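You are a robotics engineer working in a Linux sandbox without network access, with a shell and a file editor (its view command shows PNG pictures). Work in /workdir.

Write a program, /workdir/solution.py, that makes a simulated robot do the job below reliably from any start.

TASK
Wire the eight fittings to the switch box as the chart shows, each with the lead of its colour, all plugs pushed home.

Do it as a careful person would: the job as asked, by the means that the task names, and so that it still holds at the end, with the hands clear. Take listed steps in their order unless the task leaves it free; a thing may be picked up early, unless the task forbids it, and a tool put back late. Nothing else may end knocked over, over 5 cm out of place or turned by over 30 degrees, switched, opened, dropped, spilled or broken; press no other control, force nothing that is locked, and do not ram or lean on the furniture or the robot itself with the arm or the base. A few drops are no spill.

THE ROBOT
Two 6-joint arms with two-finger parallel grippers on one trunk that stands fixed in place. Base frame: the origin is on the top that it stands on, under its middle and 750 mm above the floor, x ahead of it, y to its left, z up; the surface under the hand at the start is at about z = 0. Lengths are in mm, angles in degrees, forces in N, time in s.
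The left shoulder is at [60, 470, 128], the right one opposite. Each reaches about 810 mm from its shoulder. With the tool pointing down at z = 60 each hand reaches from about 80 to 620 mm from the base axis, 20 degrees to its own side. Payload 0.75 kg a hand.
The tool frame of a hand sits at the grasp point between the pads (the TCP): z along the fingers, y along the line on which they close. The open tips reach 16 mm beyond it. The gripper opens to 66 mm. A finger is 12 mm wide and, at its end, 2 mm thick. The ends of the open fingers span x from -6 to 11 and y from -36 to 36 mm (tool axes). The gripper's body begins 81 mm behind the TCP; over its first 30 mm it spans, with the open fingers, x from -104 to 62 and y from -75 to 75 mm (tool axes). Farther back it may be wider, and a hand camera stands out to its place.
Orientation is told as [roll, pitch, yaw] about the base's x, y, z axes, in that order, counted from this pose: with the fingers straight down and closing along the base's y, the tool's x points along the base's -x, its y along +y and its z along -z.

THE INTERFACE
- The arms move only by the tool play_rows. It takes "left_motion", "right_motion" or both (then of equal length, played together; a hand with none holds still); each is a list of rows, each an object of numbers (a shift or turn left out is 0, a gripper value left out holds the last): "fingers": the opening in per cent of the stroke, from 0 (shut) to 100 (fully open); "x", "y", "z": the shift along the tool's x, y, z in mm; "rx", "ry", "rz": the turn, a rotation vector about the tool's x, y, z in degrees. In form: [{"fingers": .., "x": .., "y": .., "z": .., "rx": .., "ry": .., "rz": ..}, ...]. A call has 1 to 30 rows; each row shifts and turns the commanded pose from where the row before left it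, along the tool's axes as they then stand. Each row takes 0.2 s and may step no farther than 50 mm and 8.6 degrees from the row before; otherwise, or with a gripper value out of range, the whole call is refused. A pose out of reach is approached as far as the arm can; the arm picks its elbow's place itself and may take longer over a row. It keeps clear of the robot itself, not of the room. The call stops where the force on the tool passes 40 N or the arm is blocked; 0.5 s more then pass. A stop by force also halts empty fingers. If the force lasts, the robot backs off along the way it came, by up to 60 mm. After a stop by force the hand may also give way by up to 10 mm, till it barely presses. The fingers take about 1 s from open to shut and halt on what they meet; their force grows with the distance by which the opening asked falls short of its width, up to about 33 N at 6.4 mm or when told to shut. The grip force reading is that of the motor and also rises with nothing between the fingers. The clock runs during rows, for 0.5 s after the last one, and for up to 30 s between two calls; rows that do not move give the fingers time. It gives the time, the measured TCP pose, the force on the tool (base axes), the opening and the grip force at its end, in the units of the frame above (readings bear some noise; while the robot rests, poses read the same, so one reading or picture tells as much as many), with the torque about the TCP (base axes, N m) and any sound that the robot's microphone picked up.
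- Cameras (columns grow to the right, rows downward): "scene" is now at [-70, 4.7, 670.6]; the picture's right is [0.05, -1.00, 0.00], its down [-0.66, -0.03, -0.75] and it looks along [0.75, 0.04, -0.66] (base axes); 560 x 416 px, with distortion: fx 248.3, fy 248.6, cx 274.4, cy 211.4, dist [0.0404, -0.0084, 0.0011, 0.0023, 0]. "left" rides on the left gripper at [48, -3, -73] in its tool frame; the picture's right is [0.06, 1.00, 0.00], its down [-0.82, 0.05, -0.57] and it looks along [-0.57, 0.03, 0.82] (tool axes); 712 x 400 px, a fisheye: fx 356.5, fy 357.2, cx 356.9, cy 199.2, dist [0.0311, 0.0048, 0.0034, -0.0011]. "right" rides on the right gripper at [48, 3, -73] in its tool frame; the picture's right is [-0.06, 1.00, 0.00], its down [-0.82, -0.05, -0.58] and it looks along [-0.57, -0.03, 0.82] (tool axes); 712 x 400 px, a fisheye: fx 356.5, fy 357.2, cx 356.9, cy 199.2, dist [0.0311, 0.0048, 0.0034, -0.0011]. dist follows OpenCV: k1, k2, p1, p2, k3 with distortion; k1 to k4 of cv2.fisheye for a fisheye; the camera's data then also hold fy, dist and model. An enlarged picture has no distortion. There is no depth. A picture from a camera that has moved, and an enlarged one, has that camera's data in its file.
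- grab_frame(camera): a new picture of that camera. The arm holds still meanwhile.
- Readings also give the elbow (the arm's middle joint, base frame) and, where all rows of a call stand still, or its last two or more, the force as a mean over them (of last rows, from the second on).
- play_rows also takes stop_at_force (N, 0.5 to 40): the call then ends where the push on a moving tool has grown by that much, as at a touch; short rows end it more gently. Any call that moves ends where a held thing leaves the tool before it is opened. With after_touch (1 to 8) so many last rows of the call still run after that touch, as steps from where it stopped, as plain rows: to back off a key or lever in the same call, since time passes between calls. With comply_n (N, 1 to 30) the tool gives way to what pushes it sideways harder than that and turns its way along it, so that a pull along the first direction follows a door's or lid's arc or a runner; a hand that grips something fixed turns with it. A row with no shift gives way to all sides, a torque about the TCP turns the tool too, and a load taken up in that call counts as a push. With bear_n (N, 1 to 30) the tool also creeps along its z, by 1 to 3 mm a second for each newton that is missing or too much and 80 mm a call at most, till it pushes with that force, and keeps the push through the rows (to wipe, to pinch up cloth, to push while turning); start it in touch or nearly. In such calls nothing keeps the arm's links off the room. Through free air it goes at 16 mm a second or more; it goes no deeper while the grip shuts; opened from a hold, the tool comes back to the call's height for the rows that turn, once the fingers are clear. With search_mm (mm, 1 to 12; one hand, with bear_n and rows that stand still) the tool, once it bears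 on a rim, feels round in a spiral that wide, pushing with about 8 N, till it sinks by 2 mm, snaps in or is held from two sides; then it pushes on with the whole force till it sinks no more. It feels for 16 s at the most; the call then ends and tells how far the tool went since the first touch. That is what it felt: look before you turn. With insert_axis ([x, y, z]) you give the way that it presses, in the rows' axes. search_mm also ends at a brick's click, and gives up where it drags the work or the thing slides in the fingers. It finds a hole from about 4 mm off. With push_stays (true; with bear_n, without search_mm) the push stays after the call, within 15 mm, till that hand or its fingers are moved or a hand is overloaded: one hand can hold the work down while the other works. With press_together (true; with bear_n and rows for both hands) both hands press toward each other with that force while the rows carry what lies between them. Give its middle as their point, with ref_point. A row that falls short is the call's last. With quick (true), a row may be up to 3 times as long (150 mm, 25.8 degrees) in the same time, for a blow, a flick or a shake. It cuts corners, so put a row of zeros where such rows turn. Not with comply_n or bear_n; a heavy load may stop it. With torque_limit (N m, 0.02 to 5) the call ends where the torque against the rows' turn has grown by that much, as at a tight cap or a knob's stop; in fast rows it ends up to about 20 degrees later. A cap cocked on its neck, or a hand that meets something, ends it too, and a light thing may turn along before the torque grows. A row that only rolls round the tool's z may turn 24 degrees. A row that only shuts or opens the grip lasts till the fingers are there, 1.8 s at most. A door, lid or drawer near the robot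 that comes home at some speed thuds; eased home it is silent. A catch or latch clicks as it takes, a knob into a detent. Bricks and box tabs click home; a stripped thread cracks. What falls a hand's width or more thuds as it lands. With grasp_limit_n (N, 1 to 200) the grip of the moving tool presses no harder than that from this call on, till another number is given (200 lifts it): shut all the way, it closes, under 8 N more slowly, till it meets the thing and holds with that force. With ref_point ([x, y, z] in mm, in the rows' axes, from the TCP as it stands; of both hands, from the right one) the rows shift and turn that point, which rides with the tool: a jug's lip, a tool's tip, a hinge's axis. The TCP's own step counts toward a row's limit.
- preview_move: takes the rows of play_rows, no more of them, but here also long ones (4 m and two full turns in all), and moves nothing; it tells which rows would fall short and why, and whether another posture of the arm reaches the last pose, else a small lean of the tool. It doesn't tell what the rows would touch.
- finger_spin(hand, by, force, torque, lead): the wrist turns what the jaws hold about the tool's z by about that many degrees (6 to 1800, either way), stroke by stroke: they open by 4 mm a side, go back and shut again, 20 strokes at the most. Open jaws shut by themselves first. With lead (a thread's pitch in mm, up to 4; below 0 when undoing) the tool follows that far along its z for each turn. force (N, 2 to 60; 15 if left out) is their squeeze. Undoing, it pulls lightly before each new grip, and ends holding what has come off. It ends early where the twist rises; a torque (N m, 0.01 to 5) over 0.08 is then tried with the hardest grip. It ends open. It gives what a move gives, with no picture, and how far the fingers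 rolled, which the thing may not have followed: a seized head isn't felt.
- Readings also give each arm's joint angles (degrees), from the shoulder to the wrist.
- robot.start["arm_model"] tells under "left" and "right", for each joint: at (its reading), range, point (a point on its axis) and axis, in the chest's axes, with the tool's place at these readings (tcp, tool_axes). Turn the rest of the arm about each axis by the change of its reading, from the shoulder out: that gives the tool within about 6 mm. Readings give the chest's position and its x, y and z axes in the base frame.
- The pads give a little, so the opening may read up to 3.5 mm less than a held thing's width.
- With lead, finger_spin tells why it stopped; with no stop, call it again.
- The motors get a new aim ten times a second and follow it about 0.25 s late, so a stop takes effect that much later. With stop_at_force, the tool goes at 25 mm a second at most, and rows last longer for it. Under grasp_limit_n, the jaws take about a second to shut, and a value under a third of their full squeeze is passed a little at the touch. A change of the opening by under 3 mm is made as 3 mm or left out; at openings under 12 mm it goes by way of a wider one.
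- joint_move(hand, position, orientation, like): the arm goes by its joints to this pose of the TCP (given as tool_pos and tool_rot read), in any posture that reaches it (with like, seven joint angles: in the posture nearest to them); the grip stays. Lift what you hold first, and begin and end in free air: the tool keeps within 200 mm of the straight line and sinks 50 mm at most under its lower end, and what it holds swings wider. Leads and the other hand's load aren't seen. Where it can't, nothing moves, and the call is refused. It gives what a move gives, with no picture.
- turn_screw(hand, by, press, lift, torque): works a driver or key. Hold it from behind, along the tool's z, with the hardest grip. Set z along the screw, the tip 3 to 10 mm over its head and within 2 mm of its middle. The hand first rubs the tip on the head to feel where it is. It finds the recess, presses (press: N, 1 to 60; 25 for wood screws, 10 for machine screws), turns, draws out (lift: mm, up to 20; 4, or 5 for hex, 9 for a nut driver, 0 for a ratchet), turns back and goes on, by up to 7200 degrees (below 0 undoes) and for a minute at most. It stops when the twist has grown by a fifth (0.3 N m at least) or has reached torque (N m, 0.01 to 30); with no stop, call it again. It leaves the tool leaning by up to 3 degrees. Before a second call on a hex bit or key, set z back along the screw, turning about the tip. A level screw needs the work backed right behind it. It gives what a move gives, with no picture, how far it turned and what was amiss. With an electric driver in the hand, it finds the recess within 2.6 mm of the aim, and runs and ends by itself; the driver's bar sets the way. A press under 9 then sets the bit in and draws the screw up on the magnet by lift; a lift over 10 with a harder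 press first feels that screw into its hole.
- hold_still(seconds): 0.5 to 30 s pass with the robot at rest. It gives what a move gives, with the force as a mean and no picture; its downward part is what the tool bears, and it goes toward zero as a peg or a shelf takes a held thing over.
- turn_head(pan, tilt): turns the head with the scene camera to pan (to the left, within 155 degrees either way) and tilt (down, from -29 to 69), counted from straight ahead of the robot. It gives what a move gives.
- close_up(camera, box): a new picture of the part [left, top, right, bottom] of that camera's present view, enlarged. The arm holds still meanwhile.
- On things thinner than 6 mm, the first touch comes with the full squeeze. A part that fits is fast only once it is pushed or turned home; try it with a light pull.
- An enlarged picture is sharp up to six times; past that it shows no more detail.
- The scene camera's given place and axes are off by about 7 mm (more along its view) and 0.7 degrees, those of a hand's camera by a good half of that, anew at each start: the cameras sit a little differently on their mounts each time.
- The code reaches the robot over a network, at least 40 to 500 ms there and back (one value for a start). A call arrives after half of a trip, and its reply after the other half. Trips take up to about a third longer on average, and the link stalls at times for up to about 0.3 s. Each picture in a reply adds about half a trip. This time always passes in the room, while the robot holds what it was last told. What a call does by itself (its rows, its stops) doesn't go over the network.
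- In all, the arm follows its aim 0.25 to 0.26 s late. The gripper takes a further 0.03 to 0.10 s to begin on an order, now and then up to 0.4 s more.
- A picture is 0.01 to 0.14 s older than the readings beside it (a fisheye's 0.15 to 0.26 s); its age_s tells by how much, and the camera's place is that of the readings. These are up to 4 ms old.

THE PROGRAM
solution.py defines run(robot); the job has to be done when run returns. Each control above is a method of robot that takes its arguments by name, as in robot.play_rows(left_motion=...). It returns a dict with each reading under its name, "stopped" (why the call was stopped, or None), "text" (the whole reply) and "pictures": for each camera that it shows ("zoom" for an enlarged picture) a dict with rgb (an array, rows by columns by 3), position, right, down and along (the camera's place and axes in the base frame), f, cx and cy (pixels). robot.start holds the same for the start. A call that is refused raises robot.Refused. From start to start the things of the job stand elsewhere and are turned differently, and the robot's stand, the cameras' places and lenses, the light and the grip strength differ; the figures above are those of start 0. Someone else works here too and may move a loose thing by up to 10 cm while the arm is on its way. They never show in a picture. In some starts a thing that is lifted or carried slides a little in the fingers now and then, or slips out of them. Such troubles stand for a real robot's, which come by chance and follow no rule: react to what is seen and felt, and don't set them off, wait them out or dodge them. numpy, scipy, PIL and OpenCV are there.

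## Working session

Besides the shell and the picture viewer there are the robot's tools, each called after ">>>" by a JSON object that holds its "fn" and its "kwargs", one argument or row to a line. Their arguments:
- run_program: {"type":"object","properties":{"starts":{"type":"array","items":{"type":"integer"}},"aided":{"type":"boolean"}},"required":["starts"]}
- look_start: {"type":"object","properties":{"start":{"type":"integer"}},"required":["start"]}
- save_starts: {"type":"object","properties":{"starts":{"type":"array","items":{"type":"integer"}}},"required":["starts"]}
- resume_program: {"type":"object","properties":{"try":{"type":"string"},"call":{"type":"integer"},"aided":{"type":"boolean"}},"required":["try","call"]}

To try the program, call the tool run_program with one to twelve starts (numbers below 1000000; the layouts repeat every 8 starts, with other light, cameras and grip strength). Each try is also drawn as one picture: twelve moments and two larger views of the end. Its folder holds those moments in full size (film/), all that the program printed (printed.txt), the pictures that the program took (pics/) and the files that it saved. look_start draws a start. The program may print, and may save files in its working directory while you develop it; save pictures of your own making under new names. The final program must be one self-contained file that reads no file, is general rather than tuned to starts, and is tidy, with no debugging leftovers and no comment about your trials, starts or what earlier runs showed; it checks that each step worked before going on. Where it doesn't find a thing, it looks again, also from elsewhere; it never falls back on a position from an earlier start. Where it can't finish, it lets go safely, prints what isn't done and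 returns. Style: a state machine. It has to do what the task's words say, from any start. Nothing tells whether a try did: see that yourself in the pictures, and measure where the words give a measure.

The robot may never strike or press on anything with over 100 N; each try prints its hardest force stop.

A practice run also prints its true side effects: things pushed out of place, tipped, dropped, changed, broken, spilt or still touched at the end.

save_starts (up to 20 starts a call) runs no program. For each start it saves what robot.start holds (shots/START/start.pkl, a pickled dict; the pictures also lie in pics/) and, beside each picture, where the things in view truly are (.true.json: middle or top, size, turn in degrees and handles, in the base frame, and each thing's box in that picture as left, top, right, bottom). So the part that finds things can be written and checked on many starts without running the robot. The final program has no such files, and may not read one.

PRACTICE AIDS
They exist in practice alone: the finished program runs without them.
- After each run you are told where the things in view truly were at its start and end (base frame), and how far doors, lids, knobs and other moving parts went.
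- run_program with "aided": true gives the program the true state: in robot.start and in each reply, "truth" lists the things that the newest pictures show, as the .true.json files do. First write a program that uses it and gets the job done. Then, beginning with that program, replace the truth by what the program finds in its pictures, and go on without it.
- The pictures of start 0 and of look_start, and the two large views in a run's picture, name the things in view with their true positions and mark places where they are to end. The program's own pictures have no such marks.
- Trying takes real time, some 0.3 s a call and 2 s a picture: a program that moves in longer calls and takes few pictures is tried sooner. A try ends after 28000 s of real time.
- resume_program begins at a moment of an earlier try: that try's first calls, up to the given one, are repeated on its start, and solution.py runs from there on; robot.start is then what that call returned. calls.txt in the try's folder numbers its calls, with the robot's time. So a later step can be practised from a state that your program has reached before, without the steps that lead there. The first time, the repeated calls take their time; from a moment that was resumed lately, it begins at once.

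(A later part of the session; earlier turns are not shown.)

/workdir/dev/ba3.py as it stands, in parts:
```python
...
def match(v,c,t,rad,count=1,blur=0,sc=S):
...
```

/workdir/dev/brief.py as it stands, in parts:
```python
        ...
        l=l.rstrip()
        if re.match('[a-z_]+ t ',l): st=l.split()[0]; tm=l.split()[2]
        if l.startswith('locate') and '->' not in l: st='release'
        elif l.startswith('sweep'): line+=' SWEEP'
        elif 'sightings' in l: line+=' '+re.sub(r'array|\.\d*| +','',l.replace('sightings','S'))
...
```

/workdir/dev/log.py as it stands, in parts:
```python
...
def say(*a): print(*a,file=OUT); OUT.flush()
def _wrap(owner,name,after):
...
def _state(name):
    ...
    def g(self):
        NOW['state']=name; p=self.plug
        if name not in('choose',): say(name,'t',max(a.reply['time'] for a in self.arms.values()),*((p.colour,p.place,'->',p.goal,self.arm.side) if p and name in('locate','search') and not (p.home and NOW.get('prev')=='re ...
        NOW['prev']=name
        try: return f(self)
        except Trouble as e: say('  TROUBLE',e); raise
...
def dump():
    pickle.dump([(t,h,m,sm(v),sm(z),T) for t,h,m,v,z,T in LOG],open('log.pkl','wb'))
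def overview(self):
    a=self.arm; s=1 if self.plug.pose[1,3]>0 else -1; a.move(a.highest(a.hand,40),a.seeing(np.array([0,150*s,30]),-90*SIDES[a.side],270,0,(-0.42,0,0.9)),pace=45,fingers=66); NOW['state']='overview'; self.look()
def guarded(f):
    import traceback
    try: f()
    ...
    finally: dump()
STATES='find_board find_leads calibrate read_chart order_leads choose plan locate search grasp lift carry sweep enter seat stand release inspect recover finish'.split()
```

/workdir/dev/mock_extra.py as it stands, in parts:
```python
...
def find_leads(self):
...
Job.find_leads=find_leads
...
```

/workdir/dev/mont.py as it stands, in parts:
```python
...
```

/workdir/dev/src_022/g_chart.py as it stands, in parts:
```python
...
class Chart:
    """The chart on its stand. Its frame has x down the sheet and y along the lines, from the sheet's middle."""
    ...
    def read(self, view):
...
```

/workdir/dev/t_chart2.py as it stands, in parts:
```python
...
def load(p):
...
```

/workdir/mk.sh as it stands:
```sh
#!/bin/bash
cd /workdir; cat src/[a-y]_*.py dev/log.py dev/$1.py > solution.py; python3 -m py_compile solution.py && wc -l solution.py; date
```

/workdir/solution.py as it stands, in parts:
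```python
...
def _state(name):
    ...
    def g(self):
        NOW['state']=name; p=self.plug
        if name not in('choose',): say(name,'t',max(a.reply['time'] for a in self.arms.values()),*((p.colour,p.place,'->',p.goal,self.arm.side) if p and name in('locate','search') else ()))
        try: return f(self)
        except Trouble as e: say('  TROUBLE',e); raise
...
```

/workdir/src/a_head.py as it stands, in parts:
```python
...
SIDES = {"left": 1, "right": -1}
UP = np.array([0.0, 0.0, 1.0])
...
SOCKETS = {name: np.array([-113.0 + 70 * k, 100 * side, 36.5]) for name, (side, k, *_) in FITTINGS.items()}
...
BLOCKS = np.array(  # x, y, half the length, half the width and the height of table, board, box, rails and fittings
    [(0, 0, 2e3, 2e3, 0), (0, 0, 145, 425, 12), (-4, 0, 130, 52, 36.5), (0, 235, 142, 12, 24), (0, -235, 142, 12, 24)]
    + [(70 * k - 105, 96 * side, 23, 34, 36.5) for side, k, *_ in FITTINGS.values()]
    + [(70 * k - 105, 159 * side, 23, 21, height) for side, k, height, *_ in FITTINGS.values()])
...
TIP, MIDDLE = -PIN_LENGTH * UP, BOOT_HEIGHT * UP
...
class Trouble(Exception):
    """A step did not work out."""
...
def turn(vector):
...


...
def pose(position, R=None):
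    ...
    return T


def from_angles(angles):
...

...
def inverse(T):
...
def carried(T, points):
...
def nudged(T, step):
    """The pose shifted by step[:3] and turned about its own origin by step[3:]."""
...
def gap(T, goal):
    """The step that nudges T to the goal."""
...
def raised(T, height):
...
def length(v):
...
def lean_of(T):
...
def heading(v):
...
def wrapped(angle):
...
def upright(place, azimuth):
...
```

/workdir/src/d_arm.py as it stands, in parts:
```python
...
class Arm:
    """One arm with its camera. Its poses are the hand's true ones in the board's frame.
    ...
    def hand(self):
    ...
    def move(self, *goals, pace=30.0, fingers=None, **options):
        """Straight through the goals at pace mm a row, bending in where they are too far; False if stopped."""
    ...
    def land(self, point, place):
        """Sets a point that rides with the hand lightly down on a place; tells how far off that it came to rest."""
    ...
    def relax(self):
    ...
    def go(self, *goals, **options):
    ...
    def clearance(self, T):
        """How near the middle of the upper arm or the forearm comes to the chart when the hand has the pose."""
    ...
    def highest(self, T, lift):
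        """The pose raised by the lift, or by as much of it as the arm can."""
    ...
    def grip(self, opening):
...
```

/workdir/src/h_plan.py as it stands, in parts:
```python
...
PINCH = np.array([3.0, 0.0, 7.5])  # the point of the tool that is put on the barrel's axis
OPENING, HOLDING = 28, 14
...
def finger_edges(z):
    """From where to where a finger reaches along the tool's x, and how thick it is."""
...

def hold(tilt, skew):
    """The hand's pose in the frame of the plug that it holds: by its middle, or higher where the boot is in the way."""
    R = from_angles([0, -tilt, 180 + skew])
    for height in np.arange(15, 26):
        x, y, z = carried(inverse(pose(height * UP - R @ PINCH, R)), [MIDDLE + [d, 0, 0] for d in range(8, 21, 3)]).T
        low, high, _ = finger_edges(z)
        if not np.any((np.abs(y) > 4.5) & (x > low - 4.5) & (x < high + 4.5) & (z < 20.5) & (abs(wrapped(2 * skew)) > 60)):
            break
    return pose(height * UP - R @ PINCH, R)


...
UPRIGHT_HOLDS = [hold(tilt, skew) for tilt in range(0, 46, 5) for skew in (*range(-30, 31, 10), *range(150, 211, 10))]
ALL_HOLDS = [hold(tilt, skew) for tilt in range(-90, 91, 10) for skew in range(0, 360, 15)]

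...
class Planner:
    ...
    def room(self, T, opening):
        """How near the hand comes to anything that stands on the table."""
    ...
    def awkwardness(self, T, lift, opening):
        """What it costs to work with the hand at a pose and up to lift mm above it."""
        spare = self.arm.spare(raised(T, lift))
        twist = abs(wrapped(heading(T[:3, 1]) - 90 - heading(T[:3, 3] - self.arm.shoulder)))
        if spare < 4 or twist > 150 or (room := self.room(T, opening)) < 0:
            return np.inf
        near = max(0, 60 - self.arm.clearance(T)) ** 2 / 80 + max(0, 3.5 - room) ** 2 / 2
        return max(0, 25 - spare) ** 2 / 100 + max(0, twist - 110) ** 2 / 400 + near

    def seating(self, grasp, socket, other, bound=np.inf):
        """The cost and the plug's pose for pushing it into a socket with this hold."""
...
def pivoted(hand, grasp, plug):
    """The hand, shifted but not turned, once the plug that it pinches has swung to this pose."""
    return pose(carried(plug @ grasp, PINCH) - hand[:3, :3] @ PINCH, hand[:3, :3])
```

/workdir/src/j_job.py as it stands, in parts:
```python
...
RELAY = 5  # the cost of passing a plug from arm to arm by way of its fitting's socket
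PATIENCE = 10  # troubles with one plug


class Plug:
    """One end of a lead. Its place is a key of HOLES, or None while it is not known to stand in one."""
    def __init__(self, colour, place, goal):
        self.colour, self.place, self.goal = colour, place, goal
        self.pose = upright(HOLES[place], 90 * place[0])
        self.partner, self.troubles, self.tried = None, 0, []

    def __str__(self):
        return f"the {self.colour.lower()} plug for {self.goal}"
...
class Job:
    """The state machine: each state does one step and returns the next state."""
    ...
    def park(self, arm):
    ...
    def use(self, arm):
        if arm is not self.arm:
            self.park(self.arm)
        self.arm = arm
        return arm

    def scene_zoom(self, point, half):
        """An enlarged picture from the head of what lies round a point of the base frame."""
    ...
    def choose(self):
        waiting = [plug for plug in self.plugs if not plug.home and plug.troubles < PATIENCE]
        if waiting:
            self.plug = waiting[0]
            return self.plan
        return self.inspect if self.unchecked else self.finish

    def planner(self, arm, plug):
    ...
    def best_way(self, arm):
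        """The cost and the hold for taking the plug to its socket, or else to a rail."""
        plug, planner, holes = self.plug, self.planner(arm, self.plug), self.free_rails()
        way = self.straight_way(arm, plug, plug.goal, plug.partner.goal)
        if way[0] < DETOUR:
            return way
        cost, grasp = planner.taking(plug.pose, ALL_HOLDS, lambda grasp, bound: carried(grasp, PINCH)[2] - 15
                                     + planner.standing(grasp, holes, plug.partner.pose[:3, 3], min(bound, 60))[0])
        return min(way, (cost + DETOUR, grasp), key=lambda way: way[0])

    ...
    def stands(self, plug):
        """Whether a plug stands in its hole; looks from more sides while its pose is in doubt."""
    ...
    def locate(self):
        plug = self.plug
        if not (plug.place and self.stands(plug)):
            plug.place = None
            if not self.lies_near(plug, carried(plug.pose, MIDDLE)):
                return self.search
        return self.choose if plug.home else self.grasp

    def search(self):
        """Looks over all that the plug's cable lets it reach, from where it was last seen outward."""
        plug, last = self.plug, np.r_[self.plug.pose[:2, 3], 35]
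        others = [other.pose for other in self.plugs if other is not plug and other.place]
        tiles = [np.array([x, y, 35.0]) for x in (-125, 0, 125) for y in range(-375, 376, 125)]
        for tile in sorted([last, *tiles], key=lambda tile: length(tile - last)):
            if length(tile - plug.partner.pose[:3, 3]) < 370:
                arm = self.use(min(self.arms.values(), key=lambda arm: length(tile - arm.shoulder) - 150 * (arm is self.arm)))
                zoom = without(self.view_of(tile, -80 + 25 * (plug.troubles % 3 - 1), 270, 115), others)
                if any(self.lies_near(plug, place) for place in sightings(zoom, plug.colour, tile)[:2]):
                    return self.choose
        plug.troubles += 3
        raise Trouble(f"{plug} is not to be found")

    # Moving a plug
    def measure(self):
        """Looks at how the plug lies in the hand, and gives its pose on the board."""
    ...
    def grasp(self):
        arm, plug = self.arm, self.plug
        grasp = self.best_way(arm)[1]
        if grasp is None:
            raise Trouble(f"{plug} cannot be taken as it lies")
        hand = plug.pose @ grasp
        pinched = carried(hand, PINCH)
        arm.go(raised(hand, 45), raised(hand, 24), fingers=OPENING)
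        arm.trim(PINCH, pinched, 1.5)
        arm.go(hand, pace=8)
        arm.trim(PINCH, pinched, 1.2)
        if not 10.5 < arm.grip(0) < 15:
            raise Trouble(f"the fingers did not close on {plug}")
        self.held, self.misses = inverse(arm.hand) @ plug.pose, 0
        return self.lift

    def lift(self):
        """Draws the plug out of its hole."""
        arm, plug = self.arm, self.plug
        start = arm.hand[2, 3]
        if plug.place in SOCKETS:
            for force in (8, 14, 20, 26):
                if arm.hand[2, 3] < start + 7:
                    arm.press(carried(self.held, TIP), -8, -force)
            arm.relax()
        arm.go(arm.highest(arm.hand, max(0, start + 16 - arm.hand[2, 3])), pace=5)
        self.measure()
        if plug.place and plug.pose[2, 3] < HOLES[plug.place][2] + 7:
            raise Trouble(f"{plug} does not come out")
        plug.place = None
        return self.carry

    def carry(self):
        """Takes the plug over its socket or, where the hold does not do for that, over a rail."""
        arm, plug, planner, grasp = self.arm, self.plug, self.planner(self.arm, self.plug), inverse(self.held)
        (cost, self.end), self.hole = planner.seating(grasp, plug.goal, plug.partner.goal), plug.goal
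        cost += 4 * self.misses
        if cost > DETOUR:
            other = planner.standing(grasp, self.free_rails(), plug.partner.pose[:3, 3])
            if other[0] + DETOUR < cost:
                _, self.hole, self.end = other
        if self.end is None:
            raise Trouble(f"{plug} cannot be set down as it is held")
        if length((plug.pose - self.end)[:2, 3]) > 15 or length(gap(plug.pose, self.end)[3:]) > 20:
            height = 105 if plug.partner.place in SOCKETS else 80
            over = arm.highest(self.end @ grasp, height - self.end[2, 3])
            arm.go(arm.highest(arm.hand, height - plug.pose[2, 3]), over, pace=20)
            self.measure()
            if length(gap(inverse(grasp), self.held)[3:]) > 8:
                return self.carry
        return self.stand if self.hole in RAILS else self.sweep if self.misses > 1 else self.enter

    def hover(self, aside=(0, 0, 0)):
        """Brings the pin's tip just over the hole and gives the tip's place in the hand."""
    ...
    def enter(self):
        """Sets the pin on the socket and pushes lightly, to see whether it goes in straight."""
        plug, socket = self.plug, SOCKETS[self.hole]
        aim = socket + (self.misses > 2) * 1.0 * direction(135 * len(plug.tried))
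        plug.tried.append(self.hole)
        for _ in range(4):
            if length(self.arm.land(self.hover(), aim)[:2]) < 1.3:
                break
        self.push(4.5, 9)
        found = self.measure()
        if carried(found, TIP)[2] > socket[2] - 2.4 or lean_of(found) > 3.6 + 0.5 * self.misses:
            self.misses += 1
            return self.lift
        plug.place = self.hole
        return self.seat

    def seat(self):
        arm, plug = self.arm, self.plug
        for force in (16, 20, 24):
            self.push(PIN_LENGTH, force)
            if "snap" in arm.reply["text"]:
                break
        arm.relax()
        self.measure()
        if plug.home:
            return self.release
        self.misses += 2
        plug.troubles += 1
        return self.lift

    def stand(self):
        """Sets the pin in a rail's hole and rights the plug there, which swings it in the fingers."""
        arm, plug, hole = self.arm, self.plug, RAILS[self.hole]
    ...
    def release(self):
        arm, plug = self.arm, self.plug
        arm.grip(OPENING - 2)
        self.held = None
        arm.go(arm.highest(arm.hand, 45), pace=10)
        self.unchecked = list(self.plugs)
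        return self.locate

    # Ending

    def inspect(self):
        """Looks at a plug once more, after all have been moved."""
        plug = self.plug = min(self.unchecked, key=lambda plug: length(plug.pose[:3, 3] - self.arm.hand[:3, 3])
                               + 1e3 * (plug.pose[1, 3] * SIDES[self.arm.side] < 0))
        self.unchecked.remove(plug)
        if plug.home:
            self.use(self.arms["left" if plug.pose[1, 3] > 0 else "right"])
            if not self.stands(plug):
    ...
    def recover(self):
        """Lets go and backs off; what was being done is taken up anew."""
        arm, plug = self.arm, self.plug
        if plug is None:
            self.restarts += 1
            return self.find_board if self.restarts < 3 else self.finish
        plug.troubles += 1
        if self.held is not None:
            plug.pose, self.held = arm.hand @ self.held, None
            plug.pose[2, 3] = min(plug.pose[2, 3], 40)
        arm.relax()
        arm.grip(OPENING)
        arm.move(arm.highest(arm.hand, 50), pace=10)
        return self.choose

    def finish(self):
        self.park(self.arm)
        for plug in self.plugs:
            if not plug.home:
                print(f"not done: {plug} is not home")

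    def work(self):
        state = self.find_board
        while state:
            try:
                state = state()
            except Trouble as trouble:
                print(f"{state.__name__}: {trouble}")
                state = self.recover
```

View /workdir/start0/pics/000_scene.png

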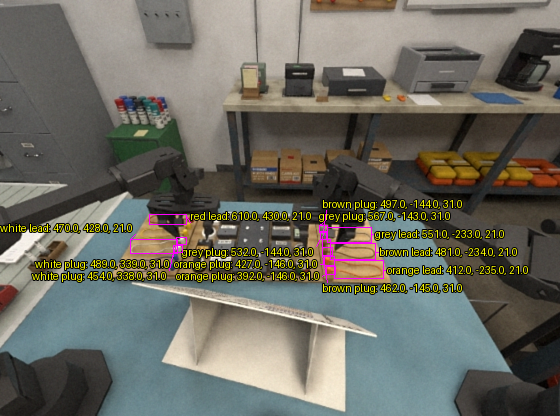

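View /workdir/runs/023_start24/film.png

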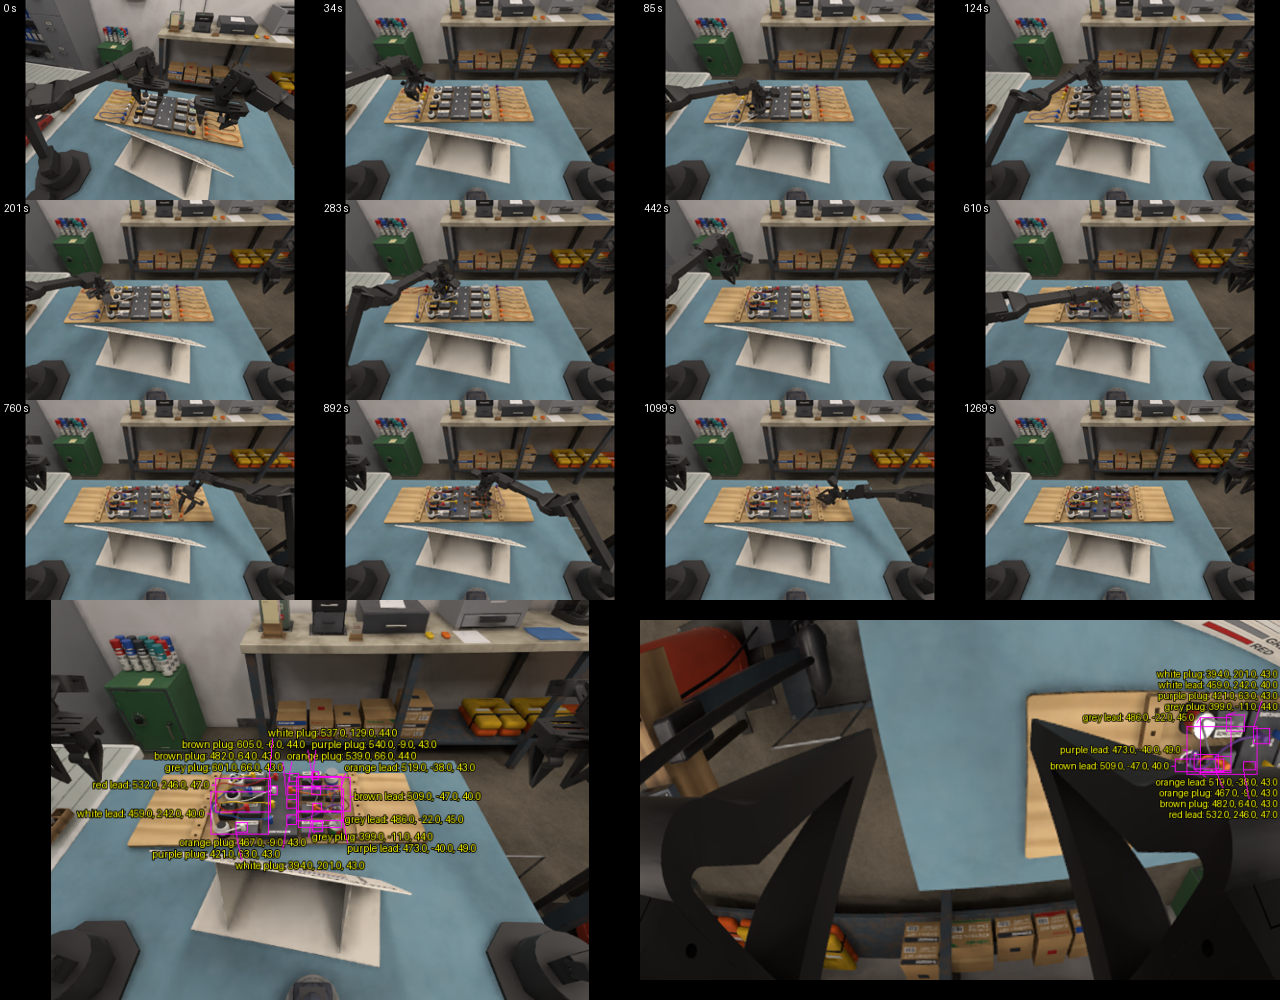

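```bash
cd /workdir && cat > dev/mc_plan2.py <<'E'
import sys,os,pickle,time
exec(open('/workdir/dev/lib.py').read())
class R0:
    def __init__(s,k): s.start=pickle.load(open(f'/workdir/shots/{k}/start.pkl','rb'))
rng=np.random.default_rng(1)
for k,B,C in ((4,(460,25,0),(205,19,4)),(0,(510.5,97.6,.9),(221,49,-11))):
    j=Job(R0(k)); ch=Chart(); Bi=inverse(upright([*B[:2],0],B[2])); ch.pose=Bi@pose([C[0],C[1],138],turn(C[2]*UP)@turn([0,60,0]))
    for a in j.arms.values(): a.base=Bi; a.chart=ch
    A=Plug('RED',(1,6),'RADIO'); Bp=Plug('RED',(1,7),'8'); A.partner,Bp.partner=Bp,A; j.plugs=[A,Bp]; j.plug=Bp; res=[]; t0=time.time()
    for n in range(int(sys.argv[1])):
        s=rng.choice([-1,1]); A.place=A.goal='RADIO' if s>0 else 'HORN'; Bp.goal='8' if s>0 else '5'; A.pose=upright(SOCKETS[A.goal],90*s); Bp.place=None
        xy=np.array([rng.uniform(-140,140),s*rng.uniform(30,300)]); az=rng.uniform(0,360)
        R=turn(az*UP)@turn([rng.choice([-1,1])*rng.choice([90,90,70,50]),0,0]); P=pose(np.r_[xy,0]-R@MIDDLE,R)
        pts=carried(P,[[0,0,z] for z in (2,12,22)]+[[18,0,12],[0,0,-8]]); rad=np.array([7,7,7,3,2])
        P[2,3]+=max(BLOCKS[np.all(np.abs(p[:2]-BLOCKS[:,:2])<BLOCKS[:,2:4]+r*.7,1),4].max()+r-p[2] for p,r in zip(pts,rad)); Bp.pose=P
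        c,g=min((j.best_way(a) for a in j.arms.values()),key=lambda w:w[0]); res.append(c)
        if c>80:
            out=[]
            for a in j.arms.values():
                pl=j.planner(a,Bp); aw=np.array([pl.awkwardness(P@g,45,OPENING) for g in ALL_HOLDS]); rm=np.array([pl.room(P@g,OPENING) for g in ALL_HOLDS])
                out.append('%s ok %d room %d best %.1f'%(a.side,np.isfinite(aw).sum(),(rm>0).sum(),rm.max()))
            print('  no',xy.round(),'z %.0f lean %.0f pin az %.0f'%(carried(P,MIDDLE)[2],lean_of(P),heading(-P[:3,2])),'%.0f'%c,*out)
    print(k,np.sort(res).round(),'%.1fs'%((time.time()-t0)/len(res)))
E
python3 dev/mc_plan2.py 40
```

```text
  no [-55. 152.] z 45 lean 90 pin az -42 inf left ok 0 room 0 best -1.6 right ok 0 room 0 best -1.6
  no [-95. 292.] z 19 lean 90 pin az 96 inf left ok 0 room 0 best -1.5 right ok 0 room 0 best -1.5
  no [ 85. 290.] z 19 lean 90 pin az -36 inf left ok 0 room 0 best -1.5 right ok 0 room 0 best -1.5
  no [ 75. -87.] z 44 lean 90 pin az -151 inf left ok 0 room 0 best -0.1 right ok 0 room 0 best -0.1
  no [ 91. -74.] z 44 lean 90 pin az -135 inf left ok 0 room 0 best -0.0 right ok 0 room 0 best -0.0
  no [  43. -146.] z 41 lean 90 pin az 42 inf left ok 0 room 0 best -1.5 right ok 0 room 0 best -1.5
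  no [  46. -153.] z 41 lean 90 pin az 121 inf left ok 0 room 0 best -0.1 right ok 0 room 0 best -0.1
  no [ 63. 129.] z 44 lean 90 pin az -109 inf left ok 0 room 4 best 0.4 right ok 0 room 4 best 0.4
  no [ 27. 278.] z 19 lean 90 pin az -22 inf left ok 0 room 0 best -1.5 right ok 0 room 0 best -1.5
  no [-98. 291.] z 19 lean 90 pin az -125 inf left ok 0 room 0 best -1.5 right ok 0 room 0 best -1.5
4 [12. 12. 26. 30. 32. 32. 33. 33. 34. 34. 34. 34. 34. 35. 35. 35. 35. 36. 37. 37. 37. 37. 38. 38. 39. 40. 41. 42. 42. 47. inf inf inf inf inf inf inf inf inf inf] 0.5s
  no [-16.  87.] z 44 lean 90 pin az 56 inf left ok 0 room 0 best -1.5 right ok 0 room 0 best -1.5
  no [  86. -200.] z 27 lean 50 pin az -139 inf left ok 0 room 13 best 4.6 right ok 0 room 13 best 4.6
  no [127. -72.] z 44 lean 90 pin az -86 inf left ok 0 room 38 best 6.7 right ok 0 room 38 best 6.7
  no [-63.  66.] z 44 lean 90 pin az 107 inf left ok 0 room 0 best -0.5 right ok 0 room 0 best -0.5
  no [  83. -211.] z 27 lean 90 pin az 34 inf left ok 0 room 0 best -0.4 right ok 0 room 0 best -0.4
  no [  67. -206.] z 19 lean 90 pin az 128 inf left ok 0 room 0 best -5.9 right ok 0 room 0 best -5.9
  no [ 52. -72.] z 44 lean 90 pin az 49 inf left ok 0 room 0 best -1.5 right ok 0 room 0 best -1.5
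  no [-114. -290.] z 19 lean 90 pin az 1 inf left ok 0 room 0 best -1.5 right ok 0 room 0 best -1.5
  no [-32. 122.] z 44 lean 90 pin az -135 inf left ok 0 room 0 best -2.4 right ok 0 room 0 best -2.4
  no [-117. -280.] z 19 lean 90 pin az -46 inf left ok 0 room 0 best -1.5 right ok 0 room 0 best -1.5
  no [ 54. -74.] z 44 lean 90 pin az 99 inf left ok 0 room 18 best 4.8 right ok 0 room 18 best 4.8
  no [ 130. -204.] z 26 lean 90 pin az -109 inf left ok 0 room 0 best -1.4 right ok 0 room 0 best -1.4
  no [-122.   75.] z 44 lean 90 pin az -170 inf left ok 0 room 0 best -1.5 right ok 0 room 0 best -1.5
  no [-124. -203.] z 26 lean 90 pin az -73 inf left ok 0 room 0 best -1.4 right ok 0 room 0 best -1.4
  no [  4. 112.] z 44 lean 90 pin az 153 inf left ok 0 room 0 best -0.5 right ok 0 room 0 best -0.5
0 [ 5. 26. 26. 29. 32. 33. 34. 34. 34. 34. 34. 34. 35. 35. 35. 36. 36. 36. 38. 38. 38. 39. 39. 45. 48. inf inf inf inf inf inf inf inf inf inf inf inf inf inf inf] 0.8s
```

```bash
cd /workdir && cp -r src tmp/src_before_lay && python3 - <<'E'
import re
p='src/h_plan.py'; s=open(p).read()
s=s.replace('''def hold(tilt, skew):
    """The hand's pose in the frame of the plug that it holds: by its middle, or higher where the boot is in the way."""
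    R = from_angles([0, -tilt, 180 + skew])
    for height in np.arange(15, 26):
        x, y, z = carried(inverse(pose(height * UP - R @ PINCH, R)), [MIDDLE + [d, 0, 0] for d in range(8, 21, 3)]).T
        low, high, _ = finger_edges(z)
        if not np.any((np.abs(y) > 4.5) & (x > low - 4.5) & (x < high + 4.5) & (z < 20.5) & (abs(wrapped(2 * skew)) > 60)):
            break
    return pose(height * UP - R @ PINCH, R)
''','''def hold(tilt, skew, back=0):
    """The hand's pose in the frame of the plug that it holds: by its middle, or higher where the boot is in the way."""
    R = from_angles([0, -tilt, 180 + skew])
    for height in np.arange(15, 26):
        grasp = pose(height * UP - R @ (PINCH + [0, 0, back]), R)
        x, y, z = carried(inverse(grasp), [MIDDLE + [d, 0, 0] for d in range(8, 21, 3)]).T
        low, high, _ = finger_edges(z)
        if not np.any((np.abs(y) > 4.5) & (x > low - 4.5) & (x < high + 4.5) & (z < 20.5) & (abs(wrapped(2 * skew)) > 60)):
            break
    return grasp
''')
s=s.replace('''ALL_HOLDS = [hold(tilt, skew) for tilt in range(-90, 91, 10) for skew in range(0, 360, 15)]''','''ALL_HOLDS = [hold(tilt, skew, back) for back in (0, 4) for tilt in range(-90, 91, 10) for skew in range(0, 360, 15)]''')
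s=s.replace('''        if spare < 4 or twist > 150 or (room := self.room(T, opening)) < 0:
            return np.inf
        near = max(0, 60 - self.arm.clearance(T)) ** 2 / 80 + max(0, 3.5 - room) ** 2 / 2''','''        if spare < 4 or twist > 150 or (room := self.room(T, opening)) < -0.5 or (clearance := self.arm.clearance(T)) < 35:
            return np.inf
        near = max(0, 60 - clearance) ** 2 / 80 + max(0, 3.5 - room) ** 2 / 2''')
s=s.replace('''    return pose(carried(plug @ grasp, PINCH) - hand[:3, :3] @ PINCH, hand[:3, :3])''','''    pivot = carried(grasp, PINCH) * UP
    return pose(carried(plug, pivot) - hand[:3, :3] @ carried(inverse(grasp), pivot), hand[:3, :3])''')
open(p,'w').write(s)
p='src/j_job.py'; s=open(p).read()
s=s.replace('''lambda grasp, bound: carried(grasp, PINCH)[2] - 15
''','''lambda grasp, bound: length(carried(grasp, PINCH) - 15 * UP)
''')
open(p,'w').write(s)
E
python3 dev/mc_plan2.py 40
```

```text
  no [ 75. -87.] z 44 lean 90 pin az -151 inf left ok 0 room 13 best 2.5 right ok 0 room 13 best 2.5
  no [ 91. -74.] z 44 lean 90 pin az -135 inf left ok 0 room 17 best 2.5 right ok 0 room 17 best 2.5
  no [ 63. 129.] z 44 lean 90 pin az -109 inf left ok 0 room 16 best 1.6 right ok 0 room 16 best 1.6
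4 [ 5.  5.  5.  7.  8.  9. 11. 19. 26. 30. 31. 32. 33. 33. 34. 35. 35. 36. 36. 37. 37. 37. 37. 38. 38. 38. 38. 38. 38. 38. 39. 39. 39. 41. 41. 43. 48. inf inf inf] 1.0s
  no [127. -72.] z 44 lean 90 pin az -86 inf left ok 0 room 93 best 8.9 right ok 0 room 93 best 8.9
  no [  67. -206.] z 19 lean 90 pin az 128 inf left ok 0 room 0 best -3.4 right ok 0 room 0 best -3.4
  no [ 52. -72.] z 44 lean 90 pin az 49 inf left ok 0 room 7 best 2.5 right ok 0 room 7 best 2.5
  no [ 54. -74.] z 44 lean 90 pin az 99 inf left ok 0 room 47 best 6.3 right ok 0 room 47 best 6.3
  no [ 130. -204.] z 26 lean 90 pin az -109 inf left ok 0 room 1 best 0.5 right ok 0 room 1 best 0.5
0 [ 5. 10. 11. 15. 25. 26. 29. 31. 31. 34. 34. 34. 34. 35. 35. 35. 36. 36. 37. 37. 38. 38. 38. 38. 39. 39. 39. 39. 40. 40. 41. 41. 41. 43. 48. inf inf inf inf inf] 1.6s
```

```bash
cd /workdir && python3 - <<'E'
p='src/j_job.py'; s=open(p).read()
def rep(a,b):
    global s
    assert s.count(a)==1,(s.count(a),a)
    s=s.replace(a,b)
rep('''PATIENCE = 10  # troubles with one plug
''','''PATIENCE = 14  # troubles with one plug
TIME_LIMIT = 6000  # s
''')
rep('''        self.partner, self.troubles, self.tried = None, 0, []
''','''        self.partner, self.troubles, self.tried = None, 0, []
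        self.tows = False  # whether it is to pull its partner out of a place where that cannot be taken
''')
rep('''        waiting = [plug for plug in self.plugs if not plug.home and plug.troubles < PATIENCE]
        if waiting:
            self.plug = waiting[0]
            return self.plan
''','''        waiting = [plug for plug in self.plugs if (plug.tows or not plug.home) and plug.troubles < PATIENCE]
        if waiting and self.arm.reply["time"] < TIME_LIMIT:
            self.plug = max(waiting, key=lambda plug: plug.tows)
            return self.plan
''')
rep('''        return self.choose if plug.home else self.grasp
''','''        return self.grasp if plug.tows or not plug.home else self.choose
''')
rep('''        plug.troubles += 3
        raise Trouble(f"{plug} is not to be found")
''','''        plug.troubles += 2
        plug.tows, plug.partner.tows = False, True
        raise Trouble(f"{plug} is not to be found")
''')
rep('''        if grasp is None:
            raise Trouble''','''        if grasp is None:
            plug.tows, plug.partner.tows = False, not plug.place
            raise Trouble''')
rep('''        plug.place = None
        return self.carry

''','''        plug.place = None
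        return self.tow if plug.tows else self.carry

    def tow(self):
        """Lifts the whole lead by this plug, and lets its other end down on the bare board."""
        arm, plug = self.arm, self.plug
        bare = np.array([-40.0, 320 * SIDES[arm.side], 15])
        plug.tows, plug.partner.pose = False, pose(bare)
        arm.go(raised(arm.hand, 380), *(pose(bare + z * UP, arm.hand[:3, :3]) for z in (430, 250)), pace=10, stop_at_force=20)
        self.measure()
        return self.carry

''')
rep('''        if self.end is None:
            raise Trouble(f"{plug} cannot be set down as it is held")''','''        if self.end is None or self.misses > 9:
            raise Trouble(f"{plug} cannot be set down as it is held")''')
rep('''        plug.tried.append(self.hole)
        arm.land(self.hover(), hole)
''','''        plug.tried.append(self.hole)
        plug.troubles += 1
        arm.land(self.hover(), hole)
''')
rep('''            plug.troubles += 1
            return self.lift
        plug.place = self.hole
        return self.release
''','''            self.misses += 2
            return self.lift
        plug.place = self.hole
        return self.release
''')
rep('''        self.misses += 2
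        plug.troubles += 1
        return self.lift
''','''        self.misses += 2
        return self.lift
''')
rep('''        self.unchecked = list(self.plugs)
        return self.locate

''','''        self.unchecked = list(self.plugs)
        return self.check if plug.home else self.choose

    def check(self):
        """Looks whether a plug that was pushed home still is."""
        plug = self.plug
        if not self.stands(plug):
            plug.place = None
        plug.troubles += not plug.home
        return self.choose

''')
rep('''        if plug.home:
            self.use(self.arms["left" if plug.pose[1, 3] > 0 else "right"])
            if not self.stands(plug):
                plug.place = None
        return self.choose
''','''        if not plug.home:
            return self.choose
        self.use(self.arms["left" if plug.pose[1, 3] > 0 else "right"])
        return self.check
''')
rep('''        if self.held is not None:
            plug.pose, self.held = arm.hand @ self.held, None
            plug.pose[2, 3] = min(plug.pose[2, 3], 40)
        arm.relax()
''','''        arm.relax()
        if self.held is not None:
            plug.pose, self.held = arm.hand @ self.held, None
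            plug.pose[2, 3] = min(plug.pose[2, 3], 30)
            if arm.width > 9:
                arm.move(raised(arm.hand, min(0, 20 - self.planner(arm, plug).room(arm.hand, OPENING))), pace=8)
''')
rep('''        self.park(self.arm)
        for plug in self.plugs:
            if not plug.home:
                print(f"not done: {plug} is not home")
''','''        if not self.plugs:
            print("not done: no lead is wired")
        for plug in self.plugs:
            if not plug.home:
                print(f"not done: {plug} is not home")
        self.park(self.arm)
''')
rep('''            except Trouble as trouble:
                print(f"{state.__name__}: {trouble}")
                state = self.recover''','''            except (Trouble, self.robot.Refused) as trouble:
                print(f"{state.__name__}: {trouble}")
                state = {self.recover: self.choose, self.finish: None}.get(state, self.recover)''')
open(p,'w').write(s)
p='dev/log.py'; s=open(p).read()
rep("grasp lift carry sweep enter seat stand release inspect","grasp lift tow carry sweep enter seat stand release check inspect")
rep("if p and name in('locate','search') and not (p.home and NOW.get('prev')=='release') else ()","if p and name in('locate','search') else ()")
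open(p,'w').write(s)
p='dev/brief.py'; s=open(p).read()
rep("if re.match('[a-z_]+ t ',l): st=l.split()[0]; tm=l.split()[2]","if re.match('[a-z_]+ t ',l): st=l.split()[0] if not l.startswith('check') else st; tm=l.split()[2]")
rep("elif l.startswith('sweep'): line+=' SWEEP'","elif l.startswith(('sweep','tow')): line+=' '+st.upper()")
open(p,'w').write(s)
E
cat > src/z_run.py <<'E'


def run(robot):
    Job(robot).work()
E
cat > dev/x7.py <<'E'

_rel=Job.release
def release(self):
    r=_rel(self)
    if self.plug.partner.home and self.plug.home: overview(self)
    return r
Job.release=release
DROPS={'n':0,'done':set(),'rng':None}
_car=Job.carry
def carry(self):
    p,a=self.plug,self.arm
    if DROPS['rng'] is None: DROPS['rng']=np.random.default_rng(int(abs(self.robot.start['left_tool_pos'][0])*10)); DROPS['n']=int(DROPS['rng'].integers(3))
    if id(p) not in DROPS['done']:
        DROPS['done'].add(id(p)); DROPS['n']+=1
        if DROPS['n']%3==0:
            end=self.planner(a,p).seating(inverse(self.held),p.goal,p.partner.goal)[1]
            if end is not None:
                h=105 if p.partner.place in SOCKETS else 80; over=a.highest(end@inverse(self.held),h-end[2,3]); up=a.highest(a.hand,h-p.pose[2,3]); f=DROPS['rng'].uniform(-.2,1.1)
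                a.go(*([a.hand] if f<0 else [up,nudged(up,gap(up,over)*min(f,1))]),pace=20); a.grip(22); a.grip(0); say('    DROP %.1f'%f,carried(a.hand@self.held,MIDDLE).round())
                raise Trouble('dropped')
    return _car(self)
carry.__name__='carry'
Job.carry=carry
_gf=Arm.picture
def picture(self):
    g=self.robot.grab_frame; 
    class R:
        @staticmethod
        def grab_frame(camera): r=g(camera=camera); NOW['truth']=r.get('truth'); return r
    rb,self.robot=self.robot,R
    try: return _gf(self)
    finally: self.robot=rb
Arm.picture=picture
def _ln(r,j,p,m):
    t=NOW.get('truth') or []
    pickle.dump(t,open('truth.pkl','wb'))
    say('    TRUTH',r,carried(p.pose,MIDDLE).round() if r else '',[carried(j.arm.base,e.get('middle',e.get('top'))).round().astype(int).tolist() for e in t if e.get('name','').startswith(p.colour.lower()+' plug')])
_wrap(Job,'lies_near',_ln)
for _n in STATES: _state(_n)
def run(robot): guarded(Job(robot).work)
E
ls shots/4/pics | head; python3 -c "
import json;d=json.load(open('/workdir/shots/4/pics/000_scene.true.json'));print(type(d),str(d)[:600])"
./mk.sh x7 && python3 dev/mock.py 4 && python3 dev/brief.py tmp | cut -c1-200
```

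```text
000_left.json
000_left.png
000_left.true.json
000_right.json
000_right.png
000_right.true.json
000_scene.json
000_scene.png
000_scene.true.json
<class 'dict'> {'time_s': 0.0, 'things': [{'name': 'grey lead', 'centre': [495.0, -306.0, 21.0], 'corners': [[512.0, -229.0, 36.0], [478.0, -229.0, 36.0], [480.0, -374.0, 14.0], [509.0, -373.0, 14.0]], 'top_z': 36.0, 'box': [341, 200, 380, 211]}, {'name': 'grey plug', 'centre': [512.0, -217.0, 31.0], 'size': [27.0, 14.0, 34.0], 'yaw': -90.0, 'tilt': 0, 'foot_top_z': [15.0, 48.0]}, {'name': 'grey plug', 'centre': [478.0, -217.0, 31.0], 'size': [27.0, 14.0, 34.0], 'yaw': -90.0, 'tilt': 0, 'foot_top_z': [15.0, 48.0]}, {'name': 'orange lead', 'centre': [355.0, -306.0, 21.0], 'corners': [[372.0, -229.0, 36.0], [3
1685 solution.py
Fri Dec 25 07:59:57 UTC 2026
start 4
carry: dropped
carry: dropped
carry: dropped
carry: dropped
carry: dropped
carry: dropped
  time 830.4 low {'find_board': 24}
== tmp
51.2 WHITE (1, 2)  STERN LIGHT L #13 1.00 z24 l0 b90 c0.4 t-10 DROP 0.5 [-82. 169.  92.]  TROUBLE dropped
73.4 WHITE None  STERN LIGHT L #16 1.00 z30 l0 b100 TRUTH True [-82. 169.  42.] [] c38.0 t40 e90/114 RAIL(1, 2) l0 z39.5 k1.1 z24.0
103.0 WHITE (1, 2)  STERN LIGHT L #21 1.00 z24 l0 b90 c0.4 t-10 e110 k1.1 P0 z41.5 P0 z36.5 z36.5
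134.8 WHITE (1, 3)  6 L #28 1.00 z24 l0 b165 c5.1 t-35 e111 k0.9 P0 z41.5 P0 z36.5 z36.5
171.8 YELLOW (1, 5)  BLOWER L #36 1.00 z24 l0 b90 c2.1 t-20 e86/66 k0.8 P0 z41.5 P0 z36.5 z36.5
202.4 YELLOW (1, 4)  4 L #43 1.00 z24 l0 b15 c5.4 t-35 DROP -0.1 [ 18. 235.  52.]  TROUBLE dropped
225.2 YELLOW None  4 L #46 1.00 z30 l0 b15 TRUTH True [ 18. 235.  42.] [] c5.6 t-40 e78 k0.9 P0 z41.5 P0 z36.5 z36.5
268.2 BLUE (1, 1)  CAMERA L #54 1.00 z24 l0 b90 c1.3 t-20 e74/66 k0.9 P0 z41.5 P0 z36.5 z36.5
299.4 BLUE (1, 0)  2 L #61 1.00 z24 l0 b15 c4.5 t-35 e86 k1.0 P0 z41.5 P0 z36.5 z36.5
336.4 RED (1, 6)  RADIO L #69 1.00 z24 l0 b90 c1.0 t-20 DROP -0.2 [ 88. 235.  52.]  TROUBLE dropped
358.4 RED None  RADIO L #72 1.00 z30 l0 b90 TRUTH True [ 88. 235.  42.] [] c1.0 t-20 e110 k1.0 P0 z41.5 P0 z36.5 z36.5
393.8 RED (1, 7)  8 L #79 1.00 z24 l0 b165 c5.1 t-40 e104 k0.8 P0 z41.5 P0 z36.5 z36.5
436.6 BROWN (-1, 3)  BILGE PUMP R #87 1.00 z24 l0 b-90 c3.2 t-30 e-82/-66 k0.8 P-0 z41.5 P-0 z36.5 z36.5
469.4 BROWN (-1, 2)  3 R #94 1.00 z24 l0 b-15 c0.9 t-15 DROP 0.6 [-38. -99. 117.]  TROUBLE dropped
495.6 BROWN None  3 R #97 1.00 z30 l0 b-57 TRUTH True [-38. -99.  42.] [] c3.6 t-20 e-80 k0.8 P-0 z41.5 P-0 z36.5 z36.5
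534.8 GREY (-1, 4)  BOW LIGHT R #105 1.00 z24 l0 b-90 c0.0 t0 e-94 k1.0 P-0 z41.5 P-0 z36.5 z36.5
565.2 GREY (-1, 5)  7 R #112 1.00 z24 l0 b-165 c3.8 t-35 e-94 k0.8 P-0 z41.5 P-0 z36.5 z36.5
602.8 ORANGE (-1, 1)  HORN R #120 1.00 z24 l0 b-90 c0.0 t0 DROP 1.1 [ -43. -100.   92.]  TROUBLE dropped
626.8 ORANGE None  HORN R #123 1.00 z30 l0 b-118 TRUTH True [ -43. -100.   42.] [] c2.0 t0 e-118 k0.9 P-0 z41.5 P-0 z36.5 z36.5
656.6 ORANGE (-1, 0)  5 R #129 1.00 z24 l0 b-15 c1.7 t-25 e-113 k0.8 P-0 z41.5 P-0 z36.5 z36.5
694.0 PURPLE (-1, 6)  SOUNDER R #137 1.00 z24 l0 b-90 c0.7 t-10 e-70 k0.8 P-0 z41.5 P-0 z36.5 z36.5
724.6 PURPLE (-1, 7)  1 R #144 1.00 z24 l0 b-165 c0.3 t-10 DROP 0.1 [  94. -207.  117.]  TROUBLE dropped
749.6 PURPLE None  1 R #147 1.00 z30 l0 b-155 TRUTH True [  94. -207.   42.] [] c0.5 t-10 e-88 k0.9 P-0 z41.5 P-0 z36.5 z36.5
inspect 36.5 36.5 36.5 36.5 36.5 36.5 36.5 36.5 36.5 36.5 36.5 36.5 36.5 36.5 36.5 36.5 end 825.6
```

```bash
cd /workdir && python3 - <<'E'
p='dev/x7.py'; s=open(p).read()
s=s.replace("t=NOW.get('truth') or []\n","t=NOW.get('truth') or []\n    if isinstance(t,dict): t=t.get('things') or [e for v in t.values() if isinstance(v,(list,dict)) for e in (v['things'] if isinstance(v,dict) else v)]\n")
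s=s.replace("e.get('middle',e.get('top'))","e['centre']")
open(p,'w').write(s)
E
./mk.sh x7 && python3 dev/mock.py 0 && cp solution.py dev/sol_024.py
```

```text
1686 solution.py
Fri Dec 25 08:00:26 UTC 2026
start 0
carry: dropped
carry: dropped
carry: dropped
carry: dropped
carry: dropped
carry: dropped
  time 881.6 low {'grasp': 36, 'lift': 36, 'carry': 38}
```

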